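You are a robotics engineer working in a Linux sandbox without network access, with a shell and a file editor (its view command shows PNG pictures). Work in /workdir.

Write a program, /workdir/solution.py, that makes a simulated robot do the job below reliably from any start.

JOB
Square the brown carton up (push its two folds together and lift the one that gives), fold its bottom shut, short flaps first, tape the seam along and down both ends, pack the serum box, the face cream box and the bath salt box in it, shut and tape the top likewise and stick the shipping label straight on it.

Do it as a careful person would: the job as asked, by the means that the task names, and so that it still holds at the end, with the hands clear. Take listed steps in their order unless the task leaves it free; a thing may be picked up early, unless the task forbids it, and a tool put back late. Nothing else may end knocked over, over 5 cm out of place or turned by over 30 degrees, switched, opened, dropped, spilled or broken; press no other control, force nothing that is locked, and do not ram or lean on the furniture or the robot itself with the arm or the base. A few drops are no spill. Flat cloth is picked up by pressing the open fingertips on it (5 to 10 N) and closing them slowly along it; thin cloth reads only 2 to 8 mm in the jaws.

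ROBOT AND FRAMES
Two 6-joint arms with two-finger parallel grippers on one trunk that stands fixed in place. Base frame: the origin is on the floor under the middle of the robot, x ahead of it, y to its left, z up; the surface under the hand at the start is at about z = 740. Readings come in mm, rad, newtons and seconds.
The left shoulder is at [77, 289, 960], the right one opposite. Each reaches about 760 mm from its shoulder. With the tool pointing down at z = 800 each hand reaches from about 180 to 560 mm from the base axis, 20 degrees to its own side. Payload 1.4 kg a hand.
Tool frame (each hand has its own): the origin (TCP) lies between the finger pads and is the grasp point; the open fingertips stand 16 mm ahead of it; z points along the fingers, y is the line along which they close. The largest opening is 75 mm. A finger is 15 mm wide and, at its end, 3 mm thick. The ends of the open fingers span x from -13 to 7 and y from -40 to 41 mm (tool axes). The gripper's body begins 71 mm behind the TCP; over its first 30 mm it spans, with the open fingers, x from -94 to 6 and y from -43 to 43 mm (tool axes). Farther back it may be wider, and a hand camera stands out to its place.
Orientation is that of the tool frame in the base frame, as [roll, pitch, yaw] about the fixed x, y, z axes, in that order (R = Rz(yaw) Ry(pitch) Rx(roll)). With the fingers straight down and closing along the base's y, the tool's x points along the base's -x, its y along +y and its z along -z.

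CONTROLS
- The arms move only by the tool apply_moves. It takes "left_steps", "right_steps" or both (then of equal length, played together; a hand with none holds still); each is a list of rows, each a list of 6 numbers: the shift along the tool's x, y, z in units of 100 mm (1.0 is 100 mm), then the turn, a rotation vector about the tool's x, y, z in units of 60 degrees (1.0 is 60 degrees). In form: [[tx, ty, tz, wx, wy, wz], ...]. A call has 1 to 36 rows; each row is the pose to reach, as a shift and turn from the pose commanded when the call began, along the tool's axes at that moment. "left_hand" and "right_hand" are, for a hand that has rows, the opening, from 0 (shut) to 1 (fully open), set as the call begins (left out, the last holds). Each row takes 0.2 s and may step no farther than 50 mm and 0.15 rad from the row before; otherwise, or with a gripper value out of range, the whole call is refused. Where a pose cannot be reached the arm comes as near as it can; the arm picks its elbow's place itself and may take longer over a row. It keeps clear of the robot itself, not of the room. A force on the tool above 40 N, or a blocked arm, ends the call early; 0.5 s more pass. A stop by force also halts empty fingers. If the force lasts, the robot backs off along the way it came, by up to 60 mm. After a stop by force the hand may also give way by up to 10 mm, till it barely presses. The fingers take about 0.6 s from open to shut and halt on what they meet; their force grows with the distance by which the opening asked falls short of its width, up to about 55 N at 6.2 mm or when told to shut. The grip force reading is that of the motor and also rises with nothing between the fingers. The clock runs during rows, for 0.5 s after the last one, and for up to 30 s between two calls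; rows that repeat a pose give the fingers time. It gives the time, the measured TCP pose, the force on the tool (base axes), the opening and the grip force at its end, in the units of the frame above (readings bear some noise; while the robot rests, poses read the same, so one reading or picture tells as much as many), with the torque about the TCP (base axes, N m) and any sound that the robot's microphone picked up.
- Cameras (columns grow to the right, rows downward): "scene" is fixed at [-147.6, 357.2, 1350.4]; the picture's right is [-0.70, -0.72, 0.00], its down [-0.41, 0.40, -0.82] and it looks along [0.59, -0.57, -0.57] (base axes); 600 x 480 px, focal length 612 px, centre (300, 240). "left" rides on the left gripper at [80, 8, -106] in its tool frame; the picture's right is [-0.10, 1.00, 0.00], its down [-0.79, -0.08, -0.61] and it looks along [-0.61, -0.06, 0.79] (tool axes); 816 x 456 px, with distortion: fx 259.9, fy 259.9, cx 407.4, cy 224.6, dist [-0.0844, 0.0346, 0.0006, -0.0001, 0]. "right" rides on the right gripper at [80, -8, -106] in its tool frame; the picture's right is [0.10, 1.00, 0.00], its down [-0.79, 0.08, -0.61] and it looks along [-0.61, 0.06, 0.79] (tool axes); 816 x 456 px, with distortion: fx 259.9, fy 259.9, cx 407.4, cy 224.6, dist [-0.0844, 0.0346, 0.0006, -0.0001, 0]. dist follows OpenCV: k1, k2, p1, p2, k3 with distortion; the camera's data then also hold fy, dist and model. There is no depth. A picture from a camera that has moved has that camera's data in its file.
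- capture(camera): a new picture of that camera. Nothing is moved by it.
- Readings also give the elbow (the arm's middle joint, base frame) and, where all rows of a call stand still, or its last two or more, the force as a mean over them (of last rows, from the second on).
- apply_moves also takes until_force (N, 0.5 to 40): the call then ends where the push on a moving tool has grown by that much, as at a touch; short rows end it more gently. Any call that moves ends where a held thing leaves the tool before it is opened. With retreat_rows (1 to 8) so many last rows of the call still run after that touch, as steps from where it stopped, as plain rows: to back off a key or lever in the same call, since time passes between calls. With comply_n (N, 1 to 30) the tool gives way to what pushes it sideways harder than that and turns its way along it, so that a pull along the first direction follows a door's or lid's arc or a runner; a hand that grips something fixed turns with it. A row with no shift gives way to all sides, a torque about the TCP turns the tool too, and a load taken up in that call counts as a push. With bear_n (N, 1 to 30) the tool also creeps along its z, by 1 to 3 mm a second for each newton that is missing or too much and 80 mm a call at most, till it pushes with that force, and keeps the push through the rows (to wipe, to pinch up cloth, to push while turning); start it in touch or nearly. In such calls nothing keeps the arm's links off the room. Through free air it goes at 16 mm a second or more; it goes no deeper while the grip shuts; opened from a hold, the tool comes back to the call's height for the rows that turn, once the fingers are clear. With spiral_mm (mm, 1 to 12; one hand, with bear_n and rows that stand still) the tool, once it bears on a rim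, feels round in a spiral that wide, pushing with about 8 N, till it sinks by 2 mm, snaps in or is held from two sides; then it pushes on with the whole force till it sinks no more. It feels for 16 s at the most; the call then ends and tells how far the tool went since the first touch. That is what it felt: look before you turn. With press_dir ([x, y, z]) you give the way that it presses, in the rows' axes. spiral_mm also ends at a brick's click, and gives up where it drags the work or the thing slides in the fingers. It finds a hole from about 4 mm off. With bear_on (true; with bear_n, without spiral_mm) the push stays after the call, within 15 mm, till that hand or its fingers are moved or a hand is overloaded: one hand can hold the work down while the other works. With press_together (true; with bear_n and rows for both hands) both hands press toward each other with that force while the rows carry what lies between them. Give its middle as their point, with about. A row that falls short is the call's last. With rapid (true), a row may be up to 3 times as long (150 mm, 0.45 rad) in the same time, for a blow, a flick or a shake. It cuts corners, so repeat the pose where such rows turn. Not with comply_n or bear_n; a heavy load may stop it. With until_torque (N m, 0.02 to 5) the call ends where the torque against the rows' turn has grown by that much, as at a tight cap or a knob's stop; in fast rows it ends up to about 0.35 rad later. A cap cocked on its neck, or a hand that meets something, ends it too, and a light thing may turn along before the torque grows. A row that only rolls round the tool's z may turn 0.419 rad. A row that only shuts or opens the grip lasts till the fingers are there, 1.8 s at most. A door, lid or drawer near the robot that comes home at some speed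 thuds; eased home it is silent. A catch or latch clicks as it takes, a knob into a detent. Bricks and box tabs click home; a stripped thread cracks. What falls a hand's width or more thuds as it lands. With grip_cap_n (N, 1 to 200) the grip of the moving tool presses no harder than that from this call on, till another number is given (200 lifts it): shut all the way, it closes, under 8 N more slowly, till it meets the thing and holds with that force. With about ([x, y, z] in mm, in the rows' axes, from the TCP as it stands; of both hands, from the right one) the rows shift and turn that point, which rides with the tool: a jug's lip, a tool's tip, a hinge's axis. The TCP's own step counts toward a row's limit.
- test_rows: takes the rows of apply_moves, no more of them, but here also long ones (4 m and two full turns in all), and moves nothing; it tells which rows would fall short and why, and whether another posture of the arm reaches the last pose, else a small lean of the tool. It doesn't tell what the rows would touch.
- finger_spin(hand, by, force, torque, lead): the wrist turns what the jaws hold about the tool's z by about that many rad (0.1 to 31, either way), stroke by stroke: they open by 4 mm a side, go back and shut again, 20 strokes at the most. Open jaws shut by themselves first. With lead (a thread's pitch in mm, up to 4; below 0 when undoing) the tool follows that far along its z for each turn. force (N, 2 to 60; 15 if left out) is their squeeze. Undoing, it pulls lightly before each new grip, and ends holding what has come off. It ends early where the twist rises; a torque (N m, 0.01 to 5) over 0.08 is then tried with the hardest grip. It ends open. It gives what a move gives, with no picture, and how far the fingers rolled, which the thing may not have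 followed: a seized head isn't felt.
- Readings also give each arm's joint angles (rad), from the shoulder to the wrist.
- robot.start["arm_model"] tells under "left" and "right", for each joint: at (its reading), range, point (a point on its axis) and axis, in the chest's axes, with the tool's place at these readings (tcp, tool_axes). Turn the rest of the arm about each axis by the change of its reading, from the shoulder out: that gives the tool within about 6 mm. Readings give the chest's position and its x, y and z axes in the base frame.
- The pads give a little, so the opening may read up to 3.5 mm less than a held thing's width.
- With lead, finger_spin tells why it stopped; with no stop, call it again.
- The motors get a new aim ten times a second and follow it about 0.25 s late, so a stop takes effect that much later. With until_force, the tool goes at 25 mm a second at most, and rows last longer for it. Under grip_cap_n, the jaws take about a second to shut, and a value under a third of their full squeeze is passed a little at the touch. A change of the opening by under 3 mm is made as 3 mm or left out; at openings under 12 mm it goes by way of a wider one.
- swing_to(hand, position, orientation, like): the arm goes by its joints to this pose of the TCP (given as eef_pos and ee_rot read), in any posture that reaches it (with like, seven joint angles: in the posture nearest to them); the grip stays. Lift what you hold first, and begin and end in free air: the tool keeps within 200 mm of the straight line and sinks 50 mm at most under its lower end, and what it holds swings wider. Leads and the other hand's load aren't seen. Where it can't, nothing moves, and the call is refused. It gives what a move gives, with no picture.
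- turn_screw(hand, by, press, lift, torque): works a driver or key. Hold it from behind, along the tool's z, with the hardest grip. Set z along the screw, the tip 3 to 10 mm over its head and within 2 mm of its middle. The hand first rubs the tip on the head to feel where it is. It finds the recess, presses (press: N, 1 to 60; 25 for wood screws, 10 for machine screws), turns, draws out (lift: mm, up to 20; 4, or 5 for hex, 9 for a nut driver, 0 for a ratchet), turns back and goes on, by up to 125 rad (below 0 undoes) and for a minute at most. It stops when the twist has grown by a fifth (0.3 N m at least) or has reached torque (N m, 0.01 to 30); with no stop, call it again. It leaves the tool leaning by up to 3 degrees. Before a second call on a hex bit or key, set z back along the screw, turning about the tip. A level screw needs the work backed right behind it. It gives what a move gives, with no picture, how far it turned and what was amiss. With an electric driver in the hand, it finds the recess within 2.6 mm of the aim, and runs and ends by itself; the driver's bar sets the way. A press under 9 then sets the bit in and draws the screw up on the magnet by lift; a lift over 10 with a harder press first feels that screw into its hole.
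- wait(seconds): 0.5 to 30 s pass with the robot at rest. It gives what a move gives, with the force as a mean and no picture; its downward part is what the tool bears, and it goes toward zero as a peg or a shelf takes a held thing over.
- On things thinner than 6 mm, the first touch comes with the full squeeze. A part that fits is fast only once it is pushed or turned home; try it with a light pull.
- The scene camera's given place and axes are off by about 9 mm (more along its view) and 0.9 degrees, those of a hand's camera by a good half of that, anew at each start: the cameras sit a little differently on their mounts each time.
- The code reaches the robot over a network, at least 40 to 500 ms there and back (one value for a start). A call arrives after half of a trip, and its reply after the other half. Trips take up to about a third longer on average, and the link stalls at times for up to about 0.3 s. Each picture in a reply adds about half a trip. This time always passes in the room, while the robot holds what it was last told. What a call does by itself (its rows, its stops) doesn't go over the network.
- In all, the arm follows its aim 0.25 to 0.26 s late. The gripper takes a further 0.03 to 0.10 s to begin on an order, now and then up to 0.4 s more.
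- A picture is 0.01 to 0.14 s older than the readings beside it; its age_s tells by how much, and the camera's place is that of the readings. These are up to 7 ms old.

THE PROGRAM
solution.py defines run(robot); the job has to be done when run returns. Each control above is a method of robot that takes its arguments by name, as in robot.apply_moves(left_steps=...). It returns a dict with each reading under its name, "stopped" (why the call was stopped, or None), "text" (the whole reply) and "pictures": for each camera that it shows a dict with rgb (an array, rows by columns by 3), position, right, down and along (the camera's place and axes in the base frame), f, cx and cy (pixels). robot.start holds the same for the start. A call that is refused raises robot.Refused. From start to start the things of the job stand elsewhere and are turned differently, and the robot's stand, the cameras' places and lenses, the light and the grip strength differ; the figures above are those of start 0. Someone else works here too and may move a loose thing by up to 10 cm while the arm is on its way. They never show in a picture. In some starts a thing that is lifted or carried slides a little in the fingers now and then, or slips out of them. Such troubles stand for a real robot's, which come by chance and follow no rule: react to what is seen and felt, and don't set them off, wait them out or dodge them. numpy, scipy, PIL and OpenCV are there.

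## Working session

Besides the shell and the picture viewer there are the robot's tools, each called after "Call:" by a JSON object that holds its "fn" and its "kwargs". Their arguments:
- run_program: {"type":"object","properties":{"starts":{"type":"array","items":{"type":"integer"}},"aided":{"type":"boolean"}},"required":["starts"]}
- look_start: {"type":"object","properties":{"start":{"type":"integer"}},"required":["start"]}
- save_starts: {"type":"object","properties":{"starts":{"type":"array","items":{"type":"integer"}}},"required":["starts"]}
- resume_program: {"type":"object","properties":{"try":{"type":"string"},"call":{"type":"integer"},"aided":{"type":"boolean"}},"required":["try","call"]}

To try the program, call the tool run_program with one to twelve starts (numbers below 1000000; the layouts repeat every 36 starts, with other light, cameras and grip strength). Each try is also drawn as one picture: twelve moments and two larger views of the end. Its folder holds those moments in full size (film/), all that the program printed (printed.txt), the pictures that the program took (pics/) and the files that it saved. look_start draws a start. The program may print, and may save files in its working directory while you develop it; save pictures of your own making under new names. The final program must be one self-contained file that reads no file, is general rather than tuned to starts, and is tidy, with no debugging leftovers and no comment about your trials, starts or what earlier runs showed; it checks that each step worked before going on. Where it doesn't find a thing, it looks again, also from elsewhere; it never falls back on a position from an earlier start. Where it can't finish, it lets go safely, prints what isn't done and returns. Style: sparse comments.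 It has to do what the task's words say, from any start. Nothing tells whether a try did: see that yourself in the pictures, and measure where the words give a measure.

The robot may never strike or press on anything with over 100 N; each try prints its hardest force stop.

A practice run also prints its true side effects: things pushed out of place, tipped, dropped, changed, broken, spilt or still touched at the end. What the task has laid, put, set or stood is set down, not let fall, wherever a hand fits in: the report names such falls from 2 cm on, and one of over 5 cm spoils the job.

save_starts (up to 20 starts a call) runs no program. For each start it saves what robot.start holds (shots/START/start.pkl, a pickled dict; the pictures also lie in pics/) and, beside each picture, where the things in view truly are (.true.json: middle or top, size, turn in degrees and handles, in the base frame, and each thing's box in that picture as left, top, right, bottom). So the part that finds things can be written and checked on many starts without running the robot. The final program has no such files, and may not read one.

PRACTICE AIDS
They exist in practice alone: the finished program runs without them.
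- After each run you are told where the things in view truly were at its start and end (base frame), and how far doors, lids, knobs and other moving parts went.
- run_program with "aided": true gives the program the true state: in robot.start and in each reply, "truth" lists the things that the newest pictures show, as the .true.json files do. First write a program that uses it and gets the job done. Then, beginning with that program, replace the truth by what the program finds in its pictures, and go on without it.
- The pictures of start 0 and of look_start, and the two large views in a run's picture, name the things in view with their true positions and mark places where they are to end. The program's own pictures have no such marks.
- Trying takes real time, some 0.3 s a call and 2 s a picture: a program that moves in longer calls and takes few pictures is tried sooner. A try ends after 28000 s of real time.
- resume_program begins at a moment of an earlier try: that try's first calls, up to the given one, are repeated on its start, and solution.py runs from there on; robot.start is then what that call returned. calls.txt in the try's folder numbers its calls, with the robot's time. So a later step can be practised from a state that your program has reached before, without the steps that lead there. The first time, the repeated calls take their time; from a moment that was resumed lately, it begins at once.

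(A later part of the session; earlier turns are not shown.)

```bash
cd /workdir; cat lib/b5_look.py; cat lib/a_geom.py
```

```text
from b4_carton import *


# ---------------------------------------------------------------- looking

SIGHTLINES = orientations(-Z, 60, 10)
GAZES = frame([[0, -0.45, 1]] + [[s * x, y, 1] for x, y in ((0.4, -0.35), (0.75, -0.2), (0.9, 0.05)) for s in (-1, 1)], X)
UNSEEN = [box([600, 0, TABLE], np.eye(3), [430, 1200, 100]), box([900, 0, 900], np.eye(3), [280, 1200, 200])]


def is_sure(name, share, count, score):
    return count > 8 and share > 0.38 and score > (0.22 if name == "flat carton" else 0.6)


def strayed(p, last, period=360):
    return np.linalg.norm(p[:2] - last[:2]) + 1.5 * abs(wrap(p[2] - last[2], period))


class Finder(Mover):
    def __init__(self, robot):
        super().__init__(robot)
        self.places, self.clutter, self.carton, self.edge = {}, [], None, 150.0

    def things(self, *but):
        return self.clutter + [outline(name, p) for name, p in self.places.items() if name not in but]

    def room(self, *but):
        return TOP + self.things(*but)

    def around(self, *but):
        return self.room(*but) + (self.carton.bulk() if self.carton else [])

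    def reach(self, hand, T, opening=None):
        """One hand goes to T while the other makes way."""
        self.travel(self.around(), {} if opening is None else {hand: opening}, **{hand: T, OTHER[hand]: resting_pose(OTHER[hand])})

    def look(self, *hands):
        return [View(self.call("capture", camera=h)["pictures"][h], self.arms[h], self.arms[OTHER[h]]) for h in hands]

    def survey(self):
        """Looks the table over with both hands, calibrates the arms on these pictures and finds the things."""
        views = [View(self.robot.start["pictures"][h], self.arms[h], self.arms[OTHER[h]]) for h in HANDS]
        for q in SURVEY:
            self.travel(UNSEEN, **{h: fk(h, q) for h in HANDS})
            views += self.look(*HANDS)
        calibration = Calibration(views)
        calibration.solve()
        calibration.apply()
        balance(views)
        found = {name: find(views, name, [450, -150, 0], (260, 560), 180) for name in SHAPES}
        cloud = calibration.apply(levelling(views, {name: f[0] for name, f in found.items() if name != "label" and f[1] > 0.25}))
        found = {name: find(views, name, f[0], 15, 5) for name, f in found.items()}
        self.places = {name: f[0] for name, f in found.items()}
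        self.edge, side = table_edges(views)
        self.clutter = clutter(views, cloud, self.things(), self.edge) + [box([500, side - 100, 900], np.eye(3), [800, 100, 700])]
        self.surveyed(found, views)  #D
        for name, (_, *marks) in found.items():
            if not is_sure(name, *marks):
                self.locate(name)

    def viewpoint(self, hand, points, other, rise, swing):
        """A pose from which the hand's camera sees the points past its shut fingers, from rise degrees up."""
        arm, middle = self.arms[hand], points.mean(0)
        lens = View(self.robot.start["pictures"][hand], arm, None, 0.0)
        far = 1.7 * np.linalg.norm(points - middle, axis=1).max() + 60
        cameras = np.concatenate([pose(middle - k * far * SIGHTLINES[:, :, 2], SIGHTLINES @ gaze.T) for k in (0.8, 1.0, 1.25) for gaze in GAZES])
        w = Ways(arm, (cameras @ inv(arm.mount))[:, None])
        T = cameras[w.index]
        seen = pick_pixels(cv2.erode(lens.free, np.ones((15, 15))), lens.pixels((points - T[:, None, :3, 3]) @ T[:, :3, :3])).mean(1)
        wanted = heading(bearing(root(hand) - middle) + swing) * np.cos(np.radians(rise)) + np.sin(np.radians(rise)) * Z
        side = T[:, :3, 3] - middle
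        w.bonus += 4 * seen + 5 * unit(side) @ wanted - np.linalg.norm(side, axis=1) / far
        w.margins["reach"] = w.margins["reach"] + 0.4
        w.margins["other"] = (ball_gap(arm.reckoned(arm.solve(w.prune(1500).T[:, 0])[0], 0.0), other) - self.berth) / 45
        return w.clear("room", self.around(), 35).best()[0]

    def sight(self, points, hands=HANDS, rise=62.0, swings=(0, 0)):
        """Pictures of the points from above, each hand's from a side that is swung round from its own."""
        goals = {h: resting_pose(h) for h in HANDS}
        for h in hands:
            other = self.arms[OTHER[h]]
            goals[h] = self.viewpoint(h, points, other.reckoned(other.solve(goals[other.hand])[0], 0.0), rise, swings[HANDS.index(h)])
        self.travel(self.around(), dict.fromkeys(hands, 0), **goals)
        return self.look(*hands)

    def spot(self, name, views, span, turn=180):
        """Whether the pictures show a thing near its last place; if so, its place is renewed."""
        p, *marks = find(views, name, self.places[name], span, turn, self.carton.bulk() if self.carton else ())
        p, marks = self.spotted(name, views, span, turn, p, marks)  #D
        if is_sure(name, *marks):
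            self.places[name] = p
        return is_sure(name, *marks)

    def glimpse(self, name, *hands):
        """Whether hands that are close to a thing see it in its place."""
        views, shape, last = self.look(*hands), SHAPES[name], self.places[name]
        if name == "label":
            p, *marks = fit([v.filtered(shape.look) for v in views], shape.model, last, shape.spread, (), (10, 7, 5, 3.5))
            self.spotted(name, views, 50, 14, p, marks + [1], True)  #D
            return strayed(p, last) < 9 and marks[0] > 0.58
        p, *marks = find(views, name, last, 50, 14, self.carton.bulk() if self.carton else ())
        self.spotted(name, views, 50, 14, p, marks, True)  #D
        there = strayed(p, last, shape.period) < 20 and marks[0] > 0.4
        if there and name != "flat carton":
            self.places[name] = p
        return there

    def locate(self, name):
        y = self.places[name][1]
        hands = HANDS if abs(y) < 350 else ["left" if y > 0 else "right"]
        for span, rise, swing in ((130, 68, 0), (200, 75, 60), (400, 55, -40)):
            if self.spot(name, self.sight(corners(*outline(name, self.places[name]), span / 3), hands, rise, (swing, -swing)), span):
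                return self.places[name]
        raise Failed(f"the {name} is not to be seen")

    def approach(self, name, go, hands, slack=12.0):
        """Goes to a thing and makes sure that it still lies there."""
        last = self.places[name]
        go()
        if not self.glimpse(name, *hands):
            if strayed(self.locate(name), last, SHAPES[name].period) > slack:
                raise Moved(f"the {name} has moved")
            go()

    def likeliest(self, views, guesses, span, turn):
        fits = []
        for guess in guesses:
            fits.append(follow(views, guess, span, turn, self.things()))
            if fits[-1][1] > 0.47:
                break
        return self.tracked(views, span, turn, fits)  #D
        return max(fits, key=lambda f: f[1])

    def track(self, *others, rise=62, swings=(0, 0)):
        """Renews the carton's state; others are further ways in which it may have come to rest. Gives the pictures."""
        expected, views = self.carton, []
        guesses = [expected, *others, *expected.variants()]
        for span, turn, least, *side in ((110, 25, 0.43, rise, swings), (140, 45, 0.38, 70, (50, -50)), (200, 90, 0.28, 52, (-30, 30))):
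            views += self.sight(corners(*guesses[0].bulk()[0], span / 5), HANDS, *side)
            found, share, count = self.likeliest(views, guesses, span, turn)
            agrees = type(found) is type(expected) and strayed(found.state, expected.state) < 12 and np.abs(found.state - expected.state)[4:].max() < 12
            if share > (0.28 if agrees else least) and count > 40:
                self.carton = found
                return views
        raise Failed("the carton is not to be seen")

    def approach_carton(self, go, hands):
        """Goes to the carton and makes sure that it still stands there."""
        c = self.carton
        go()
        views = self.look(*hands)
        p, share, count = fit(views, c.model, c.state, c.spread, self.things(), (12, 8, 5, 3.5), c.faint)
        self.confirmed(views, p, share, count)  #D
        if count > 12 and (share < 0.4 or count > 25 and strayed(p, c.state) > 11):
            self.track()
            if strayed(self.carton.state, c.state) > 9:
                raise Moved("the carton has moved")
            self.carton = c
            go()

    def withdraw(self):
        """Stops all pushing and takes the empty hands back from whatever they touch."""
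        free = [arm for arm in self.arms.values() if not len(arm.held)]
        with contextlib.suppress(Stopped):
            self.go(rows=3, **{h: arm.at for h, arm in self.arms.items()})
            self.go(hold=1, grips={arm.hand: min(arm.opening + 14, 75) for arm in free}, options=dict(grip_cap_n=200))
        goals = {arm.hand: shifted(arm.at @ pose([0, 0, -45]), 25 * Z) for arm in free}
        with contextlib.suppress(Stopped):
            self.go(mm=15, **{h: T for h, T in goals.items() if self.arms[h].solve(T)[1] > 0.02})

    def persist(self, act, review, done=None, tries=4, passable=None):
        """Repeats act, and after it review, until done (or until act runs through). After the last try, passable is enough."""
        while tries > 0:
            if done and done():
                return
            try:
                tries -= 1
                act()
                if not done:
                    return
            except Moved as why:
                trace('MOVED', str(why))  #D
                tries += 0.7
                continue
            except Failed as why:
                trace('RETRY', str(why))  #D
                self.withdraw()
            try:
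                review()
            except Stopped as why:
                trace('AGAIN', str(why))  #D
                self.withdraw()
                review()
        if not (done and done() or passable and passable()):
            raise Failed("it did not work in several tries")
import contextlib
import copy
import itertools
import re

import cv2
import numpy as np
from scipy.optimize import least_squares
from scipy.spatial.transform import Rotation

HANDS = ("left", "right")
OTHER = {"left": "right", "right": "left"}
SIDE = {"left": 1.0, "right": -1.0}
X, Y, Z = np.eye(3)
TABLE = 740.0


# ---------------------------------------------------------------- geometry

def unit(v):
    v = np.asarray(v, float)
    return v / np.linalg.norm(v, axis=-1, keepdims=True)


def dot(a, b):
    return (a * b).sum(-1)


def rot(axis, deg):
    v = unit(axis) * np.radians(np.asarray(deg, float))[..., None]
    return Rotation.from_rotvec(v.reshape(-1, 3)).as_matrix().reshape(v.shape[:-1] + (3, 3))


def rotvec(R):
    return Rotation.from_matrix(R.reshape(-1, 3, 3)).as_rotvec().reshape(R.shape[:-1])


def pose(p=(0, 0, 0), R=np.eye(3)):
    p, R = np.asarray(p, float), np.asarray(R, float)
    T = np.zeros(np.broadcast_shapes(p.shape[:-1], R.shape[:-2]) + (4, 4))
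    T[..., :3, :3], T[..., :3, 3], T[..., 3, 3] = R, p, 1.0
    return T


def inv(T):
    return np.linalg.inv(T)


def put(T, pts):
    return np.asarray(pts, float) @ T[:3, :3].T + T[:3, 3]


def spun(R, v):
    return (R[..., :3, :3] @ np.asarray(v, float)[..., None])[..., 0]


def frame(z, x):
    """Axes with the given z, and x as near to the given one as can be."""
    z = unit(z)
    x = unit(x - z * dot(np.asarray(x, float), z)[..., None])
    z = np.broadcast_to(z, x.shape)
    return np.stack([x, np.cross(z, x), z], -1)


def heading(deg):
    a = np.radians(deg)
    return np.stack([np.cos(a), np.sin(a), 0.0 * a], -1)


def bearing(v):
    return float(np.degrees(np.arctan2(v[1], v[0])))


def wrap(deg, period=360.0):
    return (deg + period / 2) % period - period / 2


def grid_of(*axes):
    return np.array(list(itertools.product(*axes)), float)


def shifted(T, d):
    return pose(T[..., :3, 3] + d, T[..., :3, :3])


def blend(A, B, s):
    R = A[:3, :3] @ Rotation.from_rotvec(s * rotvec(A[:3, :3].T @ B[:3, :3])).as_matrix()
    return pose(A[:3, 3] + s * (B[:3, 3] - A[:3, 3]), R)


def apart(A, B):
    """Distance and angle between poses."""
    cos = ((A[..., :3, :3] * B[..., :3, :3]).sum((-1, -2)) - 1) / 2
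    return np.linalg.norm(B[..., :3, 3] - A[..., :3, 3], axis=-1), np.arccos(np.clip(cos, -1, 1))


def orientations(axis, upto, step=12, rolls=20):
    """Tool orientations whose fingers lie within upto degrees of axis."""
    F = frame(axis, np.array([-1.0, 0.013, -0.7]))
    zs = [F[:, 2]]
    for t in np.radians(np.arange(step, upto + 1, step)):
        a = np.linspace(0, 2 * np.pi, max(4, int(2 * np.pi * np.sin(t) / np.radians(step))), endpoint=False)
        zs += list(np.c_[np.sin(t) * np.cos(a), np.sin(t) * np.sin(a), np.full(len(a), np.cos(t))] @ F.T)
    return (frame(np.array(zs), F[:, 0] + 0.01)[:, None] @ rot(Z, np.arange(0, 360, rolls))).reshape(-1, 3, 3)


# ---------------------------------------------------------------- the arm

Q_LO = np.array([-2.583, -1.536, 0.035, -1.536, 0.035, -2.059])
Q_HI = np.array([3.019, 2.059, 3.054, 1.536, 3.107, 2.059])
UPPER, FORE, FORE_BEND = 264.0, float(np.hypot(245.0, 60.0)), float(np.arctan2(60.0, 245.0))
WRIST, HAND_LEN, HAND_OFF = 74.0, 166.3, 44.0
TIP = np.array([1.0, 0.0, 16.0])
PALM = 22
TIP_CORNERS = np.array([[x, y, 16.0] for x in (7, -5) for y in (2, -2)])


def root(hand):
    return np.array([60.0, 300.0 * SIDE[hand], 960.0])


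def nominal_mount(hand):
    return pose([79.5, 7.7 * SIDE[hand], -106.0], frame([-0.6092, -0.0597 * SIDE[hand], 0.7908], [-0.0975 * SIDE[hand], 0.9952, 0.0]))


def links(hand, q):
    """Points on the six joint axes, the axes, and the tool's pose."""
    s = SIDE[hand]
    q1, q2, q3, q4, q5, q6 = (np.asarray(q)[..., i, None] for i in range(6))
    e = np.cos(q1) * X - s * np.sin(q1) * Y
    n = np.cos(q1) * Y + s * np.sin(q1) * X
    along = lambda a: np.sin(a) * e + np.cos(a) * Z
    shoulder = root(hand) + 20.0 * e
    elbow = shoulder + UPPER * along(q2)
    wrist = elbow + FORE * along(q2 + q3 - FORE_BEND)
    d = along(q2 + q3 + q4)
    centre = wrist + WRIST * d
    b = s * (q5 - np.pi / 2)
    z, y0 = np.cos(b) * d + np.sin(b) * n, np.cos(b) * n - np.sin(b) * d
    k = np.cross(n, d)
    x = np.cos(q6) * k - s * np.sin(q6) * y0
    T = pose(centre + HAND_LEN * z + HAND_OFF * x, np.stack([x, np.cross(z, x), z], -1))
    points = np.stack([root(hand) + 0 * e, shoulder, elbow, wrist, centre, centre], -2)
    return points, np.stack([-s * Z + 0 * e, n, n, n, -s * k, -s * z], -2), T


def fk(hand, q):
    return links(hand, q)[2]


def ik(hand, T):
    """Joint angles for a tool pose, and the reach to spare in units of 100 mm."""
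    s = SIDE[hand]
    x, z = T[..., :3, 0], T[..., :3, 2]
    v = T[..., :3, 3] - HAND_LEN * z - HAND_OFF * x - root(hand)
    yaw = np.arctan2(v[..., 1], v[..., 0])
    e, n = heading(np.degrees(yaw)), heading(np.degrees(yaw) + 90)
    b = np.arcsin(np.clip(dot(z, n), -1, 1))
    a4 = np.arctan2(dot(z, e), z[..., 2]) % (2 * np.pi)
    d = np.sin(a4)[..., None] * e + np.cos(a4)[..., None] * Z
    r, h = dot(v, e) - 20.0 - WRIST * np.sin(a4), v[..., 2] - WRIST * np.cos(a4)
    reach = np.hypot(r, h)
    bend = np.arccos(np.clip((reach ** 2 - UPPER ** 2 - FORE ** 2) / (2 * UPPER * FORE), -1, 1))
    q2 = np.arctan2(r, h) - np.arctan2(FORE * np.sin(bend), UPPER + FORE * np.cos(bend))
    q3 = bend + FORE_BEND
    y0 = np.cos(b)[..., None] * n - np.sin(b)[..., None] * d
    roll = np.arctan2(dot(x, y0), dot(x, np.cross(y0, z)))
    return np.stack([-s * yaw, q2, q3, a4 - q2 - q3, np.pi / 2 + s * b, -s * roll], -1), (UPPER + FORE - 4.0 - reach) / 100.0


def hand_balls(opening):
    """Spheres (x, y, z, radius) round the hand in its tool frame; the first four are the fingertips, and PALM is the first behind the fingers."""
    finger = [(7, 2, 16), (-5, 2, 16), (7, 6, -10), (-22, 6, -10), (8, 15, -32), (-42, 15, -28), (-66, 20, -39),
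              (-92, 24, -45), (8, 25, -60), (-42, 25, -60), (-92, 24, -65)]
    balls = [(x, s * (opening / 2 + y), z, 0) for x, y, z in finger for s in (-1, 1)]
    balls += [(x, y, -85, 15) for x in (-8, -44, -80) for y in (-32, 0, 32)]
    balls += [(-44, 0, -120, 36), (-44, 0, -166, 46), (85, 0, -122, 24), (50, 0, -125, 9), (20, 0, -125, 9)]
    return np.array(balls, float)


def arm_balls(hand, q, carried, base=np.eye(4)):
    """The spheres that the tool carries, two round the wrist's motor and, last of all, five along the forearm."""
    points, axes, T = links(hand, q)
    k = np.linspace(0, 1, 5)[:, None]
    P = np.concatenate([carried[:, :3] @ np.swapaxes(T[..., :3, :3], -1, -2) + T[..., None, :3, 3],
                        points[..., 4:5, :] + SIDE[hand] * axes[..., 4:5, :] * [[72], [45]],
                        points[..., 3:4, :] * (1 - k) + points[..., 2:3, :] * k], -2)
    radii = np.broadcast_to(np.r_[carried[:, 3], 36, 36, 46, 38, 38, 45, 55][:, None], P.shape[:-1] + (1,))
    return np.concatenate([put(base, P), radii], -1).astype(np.float32)


def box(p, R, half):
    return pose(p, R), np.asarray(half, float)


def corners(T, half, more):
    """Points round a box that is widened by more."""
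    return put(T, np.r_[grid_of((-1, 0, 1), (-1, 0, 1), (1,)), grid_of((-1, 1), (-1, 1), (-1,))] * (half + [more, more, 0]))


def box_gap(balls, T, half):
    d = np.abs((balls[..., :3] - T[:3, 3].astype(np.float32)) @ T[:3, :3].astype(np.float32)) - half.astype(np.float32)
    out = np.maximum(d, 0)
    return np.sqrt(np.einsum("...i,...i", out, out)) + np.minimum(np.maximum(np.maximum(d[..., 0], d[..., 1]), d[..., 2]), 0) - balls[..., 3]


def clearance(balls, boxes):
    gap = np.full(balls.shape[:-2], 200.0)
    for T, half in boxes:
        gap = np.minimum(gap, box_gap(balls, T, half).min(-1))
    return gap


def ball_gap(A, B):
    a, b = A[..., :3] - np.float32([400, 0, 900]), B[..., :3] - np.float32([400, 0, 900])
    d2 = dot(a, a)[..., :, None] + dot(b, b)[..., None, :] - 2 * a @ np.swapaxes(b, -1, -2)
    return (np.sqrt(np.maximum(d2, 0)) - A[..., :, None, 3] - B[..., None, :, 3]).min((-1, -2))


TRUNK = [box([0, 0, z - 200], np.eye(3), [x, 360, 200]) for x, z in ((160, 870), (140, 910))]
TRUNK += [box([60, y, 950], np.eye(3), [75, 60, 60]) for y in (-300, 300)] + [box([-100, 0, 1100], np.eye(3), [110, 190, 400])]
TOP = [box([600, 0, TABLE - 50], np.eye(3), [450, 1200, 50])]


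def trunk_gap(balls):
    return clearance(balls[..., :-3, :], TRUNK) - 5
```

```bash
cd /workdir; cat lib/f_turn.py; cat w/t_rs.py; cat w/ed.py; cat w/lload.py
```

```text
from d_tape import *


# ---------------------------------------------------------------- turning and shifting the carton

MOVABLE = ("flat carton", *SIZES)
CORNERS = np.array([[x, y, z] for x in (-113.5, 113.5) for y in (-78.5, 78.5) for z in (-54, 126)])
STANDS = grid_of((452, 462, 476, 490), (-210, -232, -254, -276), (-45, -48, -52))


def rolled(yaw, roll):
    """The carton's axes; at a roll of 90 it stands bottom up, at 180 it lies open to the robot."""
    return rot(heading(yaw), -roll) @ np.column_stack([heading(yaw), -Z, heading(yaw + 90)])


def resting(corners, R):
    return TABLE - (corners @ R.T)[:, 2].min()


def ground_balls(u0, u1, v0, v1, up=10.0):
    """Small spheres along the outline of a rectangle."""
    P = pieces(rectangle(u0, u1, v0, v1, up))[0]
    return np.c_[P, np.full(len(P), 5.0)]


def tipping_grasps():
    """The grasps of the upper flap (first lean, skew, flip, aside) with which only the fingers touch the carton."""
    grid, c = grid_of((8, 16, 24, 34, 46), (-45, -30, -21, -12, 0, 12, 21, 30), (1, -1), (-18, 0, 18)), Carton(np.zeros(3), 0.0)
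    R = rot(Y, grid[:, 1]) @ frame(-Z, -grid[:, 2:3] * X)
    balls = moved_balls(pose([0, 76.75, 58] + grid[:, 3:] * X, R), hand_balls(3))
    return grid[np.minimum(clearance(balls, [c.flap(k) for k in "LR"]), clearance(balls[:, PALM:], [c.flap("B")])) > 10]


TIPPING = tipping_grasps()


class Turner(Taper):
    def best_stand(self, rim):
        """The place of the standing carton at which both arms fold and tape it best."""
        def margin(p):
            c = Carton(p, rim, F=-10, B=-10)
            run = self.tape_run(c)
            return min(w.margin() for w in (*self.short_ways(c), self.long_ways(c, "B"), self.hold_ways(c, run), self.beside_ways(c, run)))

        places, self.places = self.places, {name: p for name, p in self.places.items() if name not in MOVABLE}
        gap = clearance(moved_balls(placed(STANDS), ground_balls(-114, 114, -79, 79)), self.things()) / 45
        free = np.flatnonzero(gap > min(1, gap.max()) - 0.5)
        margins = np.minimum([margin(p) for p in STANDS[free]], gap[free])
        self.places = places
        trace('stand', rim, STANDS[free[margins.argmax()]], margins.max(), gap[free[margins.argmax()]])  #D
        return STANDS[free[margins.argmax()]]

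    def tip_ways(self, place, rim, *but):
        """The hand's way from the upper flap of the lying carton: through the air, and then about the carton's foot."""
        first, skew, flip, aside = TIPPING.T
        foot = np.array([0, -78.5, TABLE + 50 - rim])
        start, end = (np.r_[(p[:2] + (rolled(p[2], roll) @ foot)[:2]), p[2]] for p, roll in ((place, 180), (self.stands[rim], 270)))
        keys = []
        for roll, bend, share, lift in ((0, 0, 0, 0), (0, 0.7 * first, 0, 0), (first + 2, 0, 0.1, 22), (38 + first / 4, 0, 0.6, 32), (58, 0, 0.9, 26),
                                        (75, 0, 1, 12), (82, -4, 1, -1), (90, -10, 1, -1)):
            x, y, yaw = start + (end - start) * share
            K, D, H = (rolled(yaw, 180 + a + 0 * first) for a in (roll, roll + bend, np.maximum(roll + bend, first)))
            R = rot(H[:, :, 1], skew) @ frame(-H[:, :, 2], -flip[:, None] * H[:, :, 0])
            T = pose([x, y, TABLE + lift] + K @ ([0, 76.75, 50.5] - foot) + 58 * D[:, :, 2] + aside[:, None] * K[:, :, 0], R)
            keys += [T] if keys else [T @ pose([0, 0, -55]), T]
        w = Ways(self.right, np.stack(keys, 1), 40)
        w.bonus -= (0.015 * first + 0.005 * np.abs(skew) + 0.005 * np.abs(aside))[w.index]
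        return w.clear("room", self.room(*but), 25)

    def tip_up(self):
        """Takes the lying carton by its upper flap and stands it up, that flap on top."""
        c = self.carton
        T = self.tip_ways(c.state[:3], c.rim).best()
        self.approach_carton(lambda: self.reach("right", T[0], 46), ["right"])
        self.go(mm=15, right=T[1])
        self.grip("right", 30, 1, rows=3, right=T[1:3])
        self.show('gripped')  #D
        self.go(mm=16, rad=0.08, hold=1, right=[(K, f * Z) for K, f in zip(T[3:], (1.5, 1.5, 1.5, 1.5, 0, -3))])
        self.show('stands')  #D
        self.carton = Carton(self.stand, c.rim)
        self.ungrip("right", 40, 3, right=T[-1])
        self.go(mm=20, right=T[-1] @ pose([0, 0, -65]))

    def lying_place(self, *but):
        """Where the carton can be laid down and taken up again."""
        P = grid_of(np.arange(max(self.edge + 135, 440), 545, 20), np.arange(-300, -110, 30), (-90, -78, -65))
        margin = np.minimum(clearance(moved_balls(placed(P), ground_balls(-125, 125, -140, 75)), self.things(*but)) / 30, 1.2)
        cost = np.linalg.norm(P - self.stands[ON_BOTTOM], axis=1) / 500
        for i in np.flatnonzero(margin > 0.5 * margin.max()):
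            margin[i] = min(margin[i], self.tip_ways(P[i], ON_BOTTOM, *but).margin())
        trace('lying', P[np.argmax(margin - cost)], margin[np.argmax(margin - cost)])  #D
        return P[np.argmax(margin - cost)]

    def lay_over(self, place, squeeze=5.0):
        """Pinches both end walls and rolls the carton away from the robot onto its side."""
        c, pivot, yaw = self.carton, np.array([0.0, 50.0, 6.0]), place[2]
        end = place[:2] + (rolled(yaw, 180) @ pivot)[:2]
        stages = [(c.centre + (rolled(c.yaw, 90) @ pivot)[:2], c.yaw, 90, 0)]
        stages += [(end + s * heading(yaw + 90)[:2], yaw, roll, push)
                   for roll, s, push in ((90, -105, 0), (108, -105, 0.3), (128, -58, 1), (150, 8, 1), (165, 12, 0.3), (180, 0, 0.3))]
        P = np.array([np.r_[p, resting(CORNERS - pivot, rolled(y, roll))] for p, y, roll, _ in stages])
        yaws, rolls, push = np.array([s[1:] for s in stages], float).T
        walls = [box(p + rolled(y, r) @ ([0, 0, 36] - pivot), rolled(y, r), [113.5, 85, 95]) for p, y, r in zip(P, yaws, rolls)]
        along = np.interp(rolls, [90, 140, 180], [-0.6, 0.4, 0])
        turns = np.array([rot(Z, k * (yaws - yaw)) @ rot(heading(yaw), -a * along) for k in (1, 0.6) for a in (0, 20, 40)])
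        paths, out = {}, {h: -SIDE[h] * heading(yaws) for h in HANDS}
        for h, n in out.items():
            w = Ways(self.arms[h], fingertip_paths(P + 113.5 * n, n, turns, 0.2))
            w.margins["corner"] = np.abs(dot(w.T[..., :3, 1], n)).min(1) / 0.4
            w.bonus += 0.6 * rotvec(w.T[:, 1, :3, :3] @ np.swapaxes(w.T[:, 3, :3, :3], 1, 2)) @ heading(yaw)
            paths[h] = w.slope(walls, range(len(P))).clear("room", self.room(), 20).best()
        near = {h: shifted(T[0], 30 * out[h][0]) for h, T in paths.items()}
        self.approach_carton(lambda: self.travel(self.around(), dict.fromkeys(HANDS, 0), **near), HANDS)
        self.go(mm=12, **{h: shifted(T[0], 3 * out[h][0]) for h, T in paths.items()})
        keys = {h: [(T, -squeeze * n - p * Z) for T, n, p in zip(paths[h], out[h], push)] for h in HANDS}
        self.go(rows=4, hold=1, **{h: k[0] for h, k in keys.items()})
        self.show('pinch')  #D
        self.carton = Lying(place, ON_BOTTOM)
        self.go(mm=16, hold=1, **{h: k[1:] for h, k in keys.items()})
        self.show('lying')  #D
        self.go(rows=3, **{h: [T[-1], shifted(T[-1], 30 * out[h][-1] + 10 * Z)] for h, T in paths.items()})

    def stand_up(self):
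        lying = self.carton
        self.persist(self.tip_up, lambda: self.track(lying), lambda: not isinstance(self.carton, Lying))

    def turn_over(self):
        standing, place = self.carton, self.lying_place()
        self.persist(lambda: self.lay_over(place), lambda: self.track(standing), lambda: isinstance(self.carton, Lying))
        self.stand_up()
from lload import *
j=Dev(Stub()).resume('094_start15/state240'); name='bath salt box'; j.places[name]=np.array([478.,243,32]); self=j
print(j.edge,j.leftmost,{k:R0(p) for k,p in j.places.items()},R0(j.carton.state))
size, now, boxes = SIZES[name], self.places[name], self.around(name)
P = grid_of(np.arange(self.edge + 50, 560, 25), np.arange(-90, self.leftmost + 130, 25), range(0, 180, 30))
balls = moved_balls(box_at(name, P), box_balls(size))
gap = clearance(balls, boxes[1:])
P, gap = P[gap > 18], gap[gap > 18]
G, into = self.packing(name, j.carton); print(np.round(into.score(),2)[:12])
G = G[into.score() > into.score().max() - 0.02][:4]; print(len(G))
later = self.pick_ways("right", name, P, G, self.room(name, "flat carton") + j.carton.bulk()).by_group(len(P), len(G))
for i in np.argsort(-later)[:14]: print(R0(P[i]),round(later[i],2),round(gap[i]))
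print([(R0(T[:3,3]),R0(h)) for T,h in j.clutter])
def sub(f,a,b):
    f='/workdir/lib/'+f; s=open(f).read(); assert s.count(a)==1,(f,a,s.count(a)); open(f,'w').write(s.replace(a,b))
def between(f,a,b,new):
    f='/workdir/lib/'+f; s=open(f).read(); i=s.index(a); j=s.index(b,i) if b else len(s); open(f,'w').write(s[:i]+new+s[j:])
import sys; sys.path.insert(0,'/workdir/lib'); sys.path.insert(0,'/workdir/w')
from dev import *
import glob,re
from vload import draw,crop
from mont import mont
np.set_printoptions(precision=1,suppress=True,linewidth=200)
def lload(f):
    D=pickle.load(open(f,'rb')); V=[]
    for d in D['views']:
        v=View.__new__(View); v.__dict__.update(d); v.rgb=cv2.imdecode(d['png'],1)
        v.log=(2048*cv2.GaussianBlur(np.log(v.rgb+np.float32(8)),(0,0),0.8)).astype(np.int16); v.place(v.T); V.append(v)
    D['views']=V; D['tag']=re.sub(r'.*runs/(\d+)_start(\d+)/log(\d+).*',r'\1_\2@\3',f); return D
def logs(kind,pat='*'):
    return sorted(glob.glob(f'/workdir/runs/{pat}/log*_{kind}.pkl'),key=lambda f:[int(x) for x in re.findall(r'\d+',f)])
```

```bash
cd /workdir; cat lib/c_flaps.py; cat lib/dev.py
```

```text
from b5_look import *


# ---------------------------------------------------------------- the flaps

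FOLDER = dict(L="left", B="left", R="right", F="right")
LONG_ANGLES = np.array([20.0, 45, 65, 84])
SPREAD_ANGLES, SPREAD_PUSH = np.array([-14.0, -32, -32, -10]), np.array([3.0, 4, 4, 0])
CREASING_PUSH = 8.0
SHORT_ANGLES = np.array([0.0, 25, 50, 75, 100, 128])


class Folder(Finder):
    @property
    def stand(self):
        return self.stands[self.carton.rim]

    def flap_ways(self, hand, name, place, bends=()):
        """Ways to pinch a flap, take the carton to a place by it and there bend it through some angles."""
        c, angles = self.carton, (self.carton.angle[name], *bends)
        goal = c.at(np.r_[place, min(c.shear, 0) if bends else c.shear, c.state[4:]])
        grid = grid_of(range(-75, 76, 25) if name in "FB" else (-25, 0, 25), (52,), range(-60, 61, 15), (1, -1))
        if c.angle["L"] > 70:
            grid = np.r_[grid, grid_of((-101,), (56,), (-90, -70, -50), (1, -1))]
        T = [c.flap_grasp(name, angles[0], *grid.T)] + [goal.flap_grasp(name, a, *grid.T) for a in angles]
        off = [shifted(K @ pose([0, 0, -28]), 42 * state.flap_axes(name, a)[0]) for K, state, a in ((T[0], c, angles[0]), (T[-1], goal, angles[-1]))]
        w = Ways(self.arms[hand], np.stack([off[0], *T, off[1]], 1), 34)
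        w.bonus -= 0.005 * (np.abs(grid[:, 0]) + np.abs(grid[:, 2]))[w.index]
        return w.clear("carton", c.parts(name), 12, [0, 1]).clear("flap", [c.flap(name)], 12, [1], PALM).clear("room", self.room(), 25)

    def pinch(self, hands):
        if not all([1 < self.grip(hand, 35, 3) < 8 for hand in hands]):
            raise Failed("the flap is not in the hand")

    def lead_flaps(self, paths):
        near = {h: paths[h][0] if h in paths else resting_pose(h) for h in HANDS}
        self.approach_carton(lambda: self.travel(self.around(), dict.fromkeys(paths, 36), **near), list(paths))
        self.go(mm=15, **{h: T[1] for h, T in paths.items()})
        self.pinch(paths)
        self.go(mm=10, rad=0.06, hold=1, **{h: [shifted(T[1], 4 * Z), shifted(T[2], 4 * Z), *T[2:-1]] for h, T in paths.items()})
        self.show('led')  #D
        self.carton.state = np.r_[self.stand, self.carton.state[3:]]
        self.go(hold=2, grips=dict.fromkeys(paths, 30), options=dict(grip_cap_n=200))
        self.go(mm=22, **{h: T[-1] for h, T in paths.items()})

    def shift(self):
        """Slides the standing carton to its place by one of its long flaps."""
        w = max((self.flap_ways(h, k, self.stand) for h in HANDS for k in "FB"), key=lambda w: w.score()[0])
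        self.lead_flaps({w.arm.hand: w.best()})

    def centre(self, margin=lambda c: 1.0, far=48):
        """Shifts the carton back to its stand if it has strayed far, or to where the arms have little margin."""
        def fine():
            off = strayed(self.carton.state, self.stand) + 1.5 * abs(self.carton.yaw - self.stand[2])
            return off < 14 or off < far and margin(self.carton) > 0.25

        self.persist(self.shift, self.track, fine, 3, lambda: margin(self.carton) > 0)

    def reach_flaps(self, grips, goals):
        goals = {FOLDER[k]: T for k, T in goals.items()}
        self.approach_carton(lambda: self.travel(self.around(), grips, **goals), HANDS)

    def spread_long(self):
        """Both hands bend the long flaps outward, so that the short ones pass between them."""
        ways = lambda: [self.flap_ways(FOLDER[k], k, self.stand, (-17, -35, -35, -12)) for k in "BF"]
        self.centre(lambda c: min(w.margin() for w in ways()), 110)
        self.lead_flaps(dict(zip(HANDS, best_pair(*ways(), (0, 1, 2)))))
        self.carton.angle.update(F=-12.0, B=-12.0)
        self.carton.state = np.r_[self.stand, min(self.carton.shear, 5), self.carton.state[4:]]

    def finger_ways(self, c):
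        """Ways for a finger of the left hand to come down inside its short flap and push it outward."""
        angles = np.r_[[np.clip(c.angle["L"], 0, 12) + 10] * 2, SPREAD_ANGLES]
        d, n = c.flap_axes("L", angles)
        T = fingertip_paths(c.hinge("L")[0] + 60 * d - 2 * n, -n, facing=-0.5 - angles[0] / 150)
        T[:, 0, :3, 3] += 36 * Z + 5 * c.u
        w = Ways(self.left, T)
        w.bonus -= w.T[:, 0, 2, 2]
        return w.slope([c.flap("L", angles[3])], [3], 0.2).clear("carton", c.parts("L"), 15).clear("room", self.room(), 25)

    def spread_short(self):
        """The right hand bends a short flap outward while the left pushes the other, so that a hand fits into the carton."""
        ways = lambda c: [self.finger_ways(c), self.flap_ways("right", "R", c.state[:3], tuple(SPREAD_ANGLES))]
        self.centre(lambda c: min(w.margin() for w in ways(c)))
        c = self.carton
        L, R = best_pair(*ways(c), (0, 1, 2))
        self.reach_flaps(dict(left=0, right=36), dict(L=L[0], R=R[0]))
        self.go(mm=15, left=L[1], right=R[1])
        self.pinch(["right"])
        push = np.outer(SPREAD_PUSH, c.u)
        self.go(mm=10, rad=0.06, rows=2, left=list(zip(L[2:], -push)), right=list(zip(R[3:-1], push)))
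        self.show('spread')  #D
        c.angle.update(L=-11.0, R=-11.0)
        self.ungrip("right", 30, 2)
        self.go(mm=22, left=L[0], right=R[-1])

    def short_ways(self, c):
        grid = grid_of((-12, 0, 12, 24, 36), (-8, 0, 8, 16), (-12, -6, 0, 6, 12), (-14, 0, 14), (-34, -24))
        first, final, pitch, twist, aside = grid.T
        ways = []
        for name in "LR":
            at, out, _ = c.hinge(name)
            d, n = c.flap_axes(name, np.r_[min(c.angle[name], 0), SHORT_ANGLES[1:]])
            lean = first[:, None] + (final - first)[:, None] * SHORT_ANGLES / SHORT_ANGLES[-1]
            R = rot(Z, twist)[:, None] @ rot(np.cross(Z, out), lean) @ rot(out, pitch)[:, None] @ frame(-Z, -c.across)
            outward = np.sign(R[0, 0, :, 1] @ out)
            tips = np.tile(at + 55 * d + 3.5 * n, (len(grid), 1, 1))
            tips[:, -1] = at - 15 * out - 38 * Z - 29 * outward * R[:, -1, :, 1]
            w = Ways(self.arms[FOLDER[name]], pose(tips + aside[:, None, None] * c.across - R @ (TIP - 39 * outward * Y), R), 75)
            w.bonus -= 0.01 * (np.abs(twist) + np.abs(final) + 2 * np.maximum(-first, 0))[w.index]
            ways.append(w.clear("flaps", [c.flap(k, -12) for k in "FB"], 14).clear("room", self.room(), 25, [0, -1]))
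        return ways

    def fold_short(self):
        """Each open hand bends a short flap in with its inner finger, then pinches it toward its wall."""
        c = self.carton
        paths = dict(zip("LR", best_pair(*self.short_ways(c), (-3, -2))))
        normals = {k: c.flap_axes(k, SHORT_ANGLES)[1] for k in paths}
        push = np.interp(SHORT_ANGLES, [0, 25, 100, 128], [0, 3.2, 4.2, 3.5])[:, None]
        self.reach_flaps(dict.fromkeys(HANDS, 75), {k: shifted(T[0], 22 * normals[k][0]) for k, T in paths.items()})
        self.go(mm=12, **{FOLDER[k]: list(zip(T, -push * normals[k])) + [(T[-1], -2 * Z)] for k, T in paths.items()})
        self.show('in')  #D
        self.go(grips=dict.fromkeys(HANDS, 17), hold=5, options=dict(grip_cap_n=200))
        self.show('pinched')  #D
        c.angle.update({k: 91.0 if self.arms[FOLDER[k]].opening < 28 else 72.0 for k in paths})
        with contextlib.suppress(Stopped):
            self.go(grips=dict.fromkeys(HANDS, 75), hold=2)
        self.go(**{FOLDER[k]: [T[-2], shifted(T[1], 40 * Z)] for k, T in paths.items()})

    def long_ways(self, c, name):
        """The left hand takes a long flap by its near end and rolls it in."""
        tilt, flip = grid_of((4, 8, 12, 16, 22, 30), (1, -1)).T
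        angles = np.r_[c.angle[name], np.maximum(LONG_ANGLES, c.angle[name] + 2)]
        T = np.stack([c.flap_grasp(name, a, -103, 61, tilt - 90, flip) for a in angles], 1)
        w = Ways(self.left, np.concatenate([T[:, :1] @ pose([0, 0, -50]), T], 1), 4)
        w.margins["reach"] = w.margins["reach"] + 0.7
        return w.clear("flap", [c.flap("F" if name == "B" else "B")], 20).clear("room", self.room(), 25).pressing(-CREASING_PUSH * Z, slice(2, None))

    def fold_long(self, name):
        """Creases a long flap; the hand bears down on it, so that the carton neither slides nor tips."""
        c = self.carton
        near, *T = self.long_ways(c, name).best()
        self.approach_carton(lambda: self.reach("left", near, 36), ["left"])
        self.go(mm=15, left=T[0])
        self.grip("left", 45, 3)
        self.show('flap held')  #D
        self.go(mm=12, rad=0.1, left=[(T[0], -6 * Z)] + [(K, self.left.bearable(K, -CREASING_PUSH * Z)) for K in T[1:]])
        self.call("wait", seconds=5)
        self.show('creased')  #D
        self.go(mm=12, left=[(T[-2], -5 * Z), (T[-3], -2 * Z)])
        c.angle[name] = 44.0
        self.ungrip("left", 24, 1, left=T[-3])
        self.go(mm=20, left=T[-3] @ pose([0, 0, -50]))

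    def folded(self, names, least):
        return min(self.carton.angle[k] for k in names) > least

    def open_wide(self, names):
        act = self.spread_long if names == "BF" else self.spread_short
        self.persist(act, self.track, lambda: max(self.carton.angle[k] for k in names) < -3, 3,
                     lambda: max(self.carton.angle[k] for k in names) < 4)

    def fold_flaps(self):
        def short():
            self.open_wide("BF")
            self.centre(lambda c: min(w.margin() for w in self.short_ways(c)))
            self.fold_short()

        def long(name):
            self.centre(lambda c: self.long_ways(c, name).margin())
            self.fold_long(name)

        self.persist(short, self.track, lambda: self.folded("LR", 80))
        for name in "BF":
            self.persist(lambda: long(name), self.track, lambda: self.folded(name, 40), 3, lambda: self.folded(name, 33))
"""Development-only helpers: logging, truth comparison, dry runs."""
import sys, pickle, time, os, zlib
sys.path.insert(0,'/workdir/w')
from j_job import *
np.set_printoptions(precision=1,suppress=True,linewidth=200)
TRUE={"flat carton":("brown carton",0),"gun":("red tape gun",0),"label":("shipping label",90),**{n:(n,0) for n in SIZES}}
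R1=lambda x: np.round(np.asarray(x,float),1).tolist()
R0=lambda x: np.round(np.asarray(x,float)).astype(int).tolist()
class Dev(Job):
    fallback=False; n=0; t=0; G=np.eye(4); truth={}; nview=0
    def __init__(s,robot):
        super().__init__(robot); s.all_truth={t['name']:t for t in robot.start.get('truth',[])}; s.t0=time.time()
    def logged(s,step=None):
        out,sys.stdout=sys.stdout,open('log.txt','w',buffering=1)
        try: (step or s.run)()
        except BaseException:
            import traceback; print(traceback.format_exc())
        finally: sys.stdout=out
        L=[l for l in open('log.txt').read().split('\n') if any(k in l for k in ('failed','RETRY','MOVED','AGAIN','done','Error'))]
        print(f'calls {s.n} t {s.t} truth used',open('log.txt').read().count('TRUTH USED'),*[l.strip()[:70] for l in L[-5:]],sep=' | ')
    def resume(s,state):
        s.__dict__.update(pickle.load(open('/workdir/runs/'+state+'.pkl','rb'))); s.n=int(state.split('state')[1])
        s.robot.start['pictures']=pickle.load(open('/workdir/shots/%d/start.pkl'%(int(re.search(r'start(\d+)',state)[1])%36),'rb'))['pictures']
        for a in s.arms.values(): a.__dict__.setdefault('gripping',False)
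        return s
    def call(s,name,**args):
        r=super().call(name,**args); s.n+=1; s.t=r.get('t',s.t)
        if r.get('truth'): s.truth={**s.truth,**{t['name']:t for t in r['truth']}}; s.all_truth.update(s.truth)
        extra=[l for l in r['text'].split('\n') if l and not l.startswith(('left_','right_','chest','t:','stops so far','stopped')) and 'allow a turn' not in l and name!='capture']
        extra=[e for e in extra if not e.startswith('heard: rip')]
        if r['stopped'] or extra: print('   #',s.n,r['stopped'] or '',*[e[:160] for e in extra],flush=True)
        return r
    def works(s,name,step):
        print(f'[{s.n}] t={s.t} real={time.time()-s.t0:.0f} cpu={time.process_time():.0f}',end=''); s.save(); return super().works(name,step)
    def save(s):
        if not isinstance(s,Dry): pickle.dump({k:v for k,v in s.__dict__.items() if k not in('robot',)},open(f'state{s.n}.pkl','wb'))
    def look(s,*hands):
        s.truth={}; return super().look(*hands)
    def log(s,kind,views,**more):
        V=[]
        for v in views:
            d=copy.copy(v.__dict__); d['png']=cv2.imencode('.png',d.pop('rgb'))[1]; d.pop('log'); d.pop('free'); V.append(d)
        pickle.dump(dict(kind=kind,views=V,truth=s.truth,G=s.G,things=s.things(),places=s.places,carton=s.carton,**more),open(f'log{s.n}_{kind}.pkl','wb')); s.save()
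    def true_place(s,name,truth=None):
        n,d=TRUE[name]; t=(truth or s.truth).get(n)
        if t: return np.r_[put(s.G,t['centre'])[:2],t['yaw']+d+bearing(s.G[:,0])]
    def surveyed(s,found,views):
        N=[n for n in found if s.true_place(n,s.all_truth) is not None and n!='gun' and is_sure(n,*found[n][1:])]
        if len(N)>1:
            A=np.array([s.true_place(n,s.all_truth)[:2] for n in N]); B=np.array([found[n][0][:2] for n in N]); a,b=A-A.mean(0),B-B.mean(0)
            th=np.degrees(np.arctan2((a[:,0]*b[:,1]-a[:,1]*b[:,0]).sum(),(a*b).sum()))
            s.G=pose(np.r_[B.mean(0),0],rot(Z,th))@pose(np.r_[-A.mean(0),0]); print('    gauge',R0(B.mean(0)-A.mean(0)),R1(th),'edge',s.edge)
        for n,f in found.items():
            t=s.true_place(n,s.all_truth); print('   ',n,R0(f[0]),None if t is None else R1(np.r_[(f[0]-t)[:2],wrap(f[0][2]-t[2],SHAPES[n].period)]),np.round(f[1:],2).tolist())
        s.truth=s.all_truth; s.log('survey',views,edge=s.edge,clutter=s.clutter)
    def spotted(s,name,views,span,turn,p,marks,close=False):
        t=s.true_place(name); s.log('spot',views,name=name,span=span,turn=turn,p=p,marks=marks,true=t); e=None
        if t is not None: e=np.r_[(p-t)[:2],wrap(p[2]-t[2],SHAPES[name].period)]
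        print(f'[{s.n}] spot',name,span,R0(p),'err',None if e is None else R0(e),np.round(marks,2).tolist(),flush=True)
        if s.fallback and not close and e is not None and (np.abs(e*[1,1,2]).max()>14 or not is_sure(name,*marks)) and np.abs(t-s.places[name])[:2].max()<span:
            print('    TRUTH USED'); return p-e,(1,99,1)
        return p,marks
    def true_carton(s,c=None):
        c=c or s.carton; T=s.truth; end='bottom' if c.rim>900 else 'top'
        fl={k:T.get(f'brown carton {k} {end} flap') for k in('left','right','front','back')}; fl={k:t for k,t in fl.items() if t}
        lg=[k for k in('front','back') if k in fl]; sh=[k for k in('left','right') if k in fl]
        if not lg or not sh or len(lg)+len(sh)<3: return None
        piv={k:put(s.G,t['pivot']) for k,t in fl.items()}; ax={k:spun(s.G,t['axis']) for k,t in fl.items()}
        mid=np.mean([piv[k] for k in (lg if len(lg)==2 else sh)],0)
        u=unit(piv['left']-piv['right']) if len(sh)==2 else unit(ax[lg[0]]); u=u*np.sign(u@c.u); yaw=bearing(u); v=heading(yaw+90)
        lying=abs(ax[sh[0]][2])>.3; up=Z if lying else v
        w=unit(piv['front']-piv['back']) if len(lg)==2 else unit(ax[sh[0]]); w=w*np.sign(w@up); shear=np.degrees(np.arcsin(w@u))
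        ang=dict(c.angle)
        for k in sh: ang['R' if (piv[k]-mid)@u>0 else 'L']=fl[k]['now']
        for k in lg: ang['B' if (piv[k]-mid)@up>0 else 'F']=fl[k]['now']
        if lying!=isinstance(c,Lying): print('    TRUE lying',lying); return None
        if lying: mid=mid+(50.5 if len(lg)==2 else 46.5)*v-76.7*w
        elif abs(mid[2]-c.rim)>12: print('    TRUE rim',mid[2]); return None
        return np.r_[mid[:2],yaw,shear,[ang[k] for k in 'LRFB']]
    def tracked(s,views,span,turn,fits):
        c,share,count=max(fits,key=lambda f:f[1]); p=c.state; t=s.true_carton(c); k=c
        for k in [f[0] for f in fits if t is None and type(f[0])!=type(c)][:1]: t=s.true_carton(k)
        s.log('track',views,span=span,turn=turn,p=p,marks=(share,count),true=t,found=c,kind_true=k)
        print(f'[{s.n}] t={s.t} track',type(c).__name__,R0(p),'err',None if t is None else R0(p-t),round(share,2),count,len(fits),flush=True)
        if s.fallback and t is not None and (np.abs((p-t)*[1,1,2,2,.6,.6,.7,.7]).max()>14 or k is not c):
            print('    TRUTH USED'); return k.at(t),1,99
        return c,share,count
    def tape_seen(s,views,seam,ends):
        print(f'[{s.n}] TAPE',np.round([seam,*ends],2).tolist(),flush=True); s.log('tape',views,p=s.carton.state,true=None)
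    def confirmed(s,views,p,share,count):
        t=s.true_carton(); s.log('confirm',views,p=p,marks=(share,count),true=t)
        print(f'[{s.n}] confirm',R0((p-s.carton.state)[:3]),round(share,2),count,'true',None if t is None else R0((t-s.carton.state)[:3]),flush=True)
    def show(s,tag=''):
        o=f'[{s.n}] t={s.t} {tag}'
        for h,a in s.arms.items():
            o+=f' | {h[0]} p={R0(a.at[:3,3])} e={R0(a.at[:3,3]-a.goal[:3,3])}/{np.degrees(apart(a.at,a.goal)[1]):.0f} W={R0(a.exerted())} o={a.opening}'
        print(o.replace(', ',','),flush=True)
    def roller(s,tag):
        c=s.carton; d=put(s.right.at,s.right.lever)-c.point(0,0); G=s.right.at@inv(s.grasp)
        print(f'[{s.n}] {tag} roller',round(d@c.u),round(d@c.v),round(d[2]),'beta',round(np.degrees(np.arctan2(-G[2,0],G[:3,0]@c.u))),'skew',round(np.degrees(np.arcsin(G[:3,2]@c.u))),round(np.degrees(np.arcsin(G[2,2]))),'F',R0(s.right.exerted()@np.c_[c.u,c.v,Z]),flush=True)
class Stub:
    class Refused(Exception): pass
    def __init__(s): s.start=pickle.load(open('/workdir/shots/19/start.pkl','rb'))
class Dry(Dev):
    """no robot: the arms arrive where they're told and the things stay as believed"""
    quiet=True
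    def call(s,name,**args):
        s.n+=1
        if name=='apply_moves':
            k=max(len(v) for kk,v in args.items() if kk.endswith('_steps')); s.t=round(s.t+k*.2+.9,1)
            for a in s.arms.values():
                a.q=a.aim; a.opening=a.width
            if s.right.width==0 and s.fake: s.right.opening=s.fake
            if s.left.width==0 and s.fake: s.left.opening=s.fake
        return {'stopped':None,'text':'heard: rip, snap','pictures':{}}
    fake=0
    def pick(s,hand,name,grasp): s.fake=SIZES[name][1]; super().pick(hand,name,grasp); s.fake=0
    def pinch(s,p): s.fake=3; super().pinch(p); s.fake=0
    def take_gun(s,*g): s.fake=22; super().take_gun(*g); s.fake=0
    def look(s,*hands): s.t+=.5*len(hands); s.nview+=len(hands); return []
    def spot(s,*a,**k): return True
    def glimpse(s,n,*h): s.look(*h); return True
    def track(s,*o,**k): s.sight(corners(*s.carton.bulk()[0],22),**k)
    def check_tape(s): s.track(rise=50,swings=(0,100)); s.taped=True; d=(s.right.goal@s.right.mount)[:3,3]-s.carton.point(0,0); print('    eye',R0([d@s.carton.u,d@s.carton.v,d[2]]))
    def track_squared(s): s.track()
    def approach_carton(s,go,hands): go(); s.look(*hands)
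    def find_label(s): s.sight(corners(*s.carton.bulk()[0],0),rise=70); s.label_place=np.r_[s.carton.point(0,37)[:2],s.carton.yaw]
    def show(s,tag=''): pass
    def roller(s,tag): pass
    def survey(s):
        D=pickle.load(open(f'/workdir/w/layout{s.layout}.pkl','rb')); s.places=dict(D['T']); s.edge=D['edge']; s.clutter=D['cl']+[box([500,{0:-944,1:-854,9:-794,17:-896,30:-797,32:-860}.get(int(s.layout),-980)-100,900],np.eye(3),[800,100,700])]
        s.places['label'][2]=wrap(s.places['label'][2],180)
        s.travel(UNSEEN,**{h:fk(h,SURVEY[-1]) for h in HANDS})
    def curve(s,*a,**k):
        Q,short=super().curve(*a,**k)
        if short>8: print('    CURVE short',round(float(short)),sys._getframe(2).f_code.co_name,sys._getframe(3).f_code.co_name,sys._getframe(4).f_code.co_name)
        return Q,short
if __name__=='__main__':
    for k in sys.argv[1:]:
        print('######## layout',k); j=Dry(Stub()); j.layout=k; j.run(); print('views',j.nview,'calls',j.n,'t',j.t)
```

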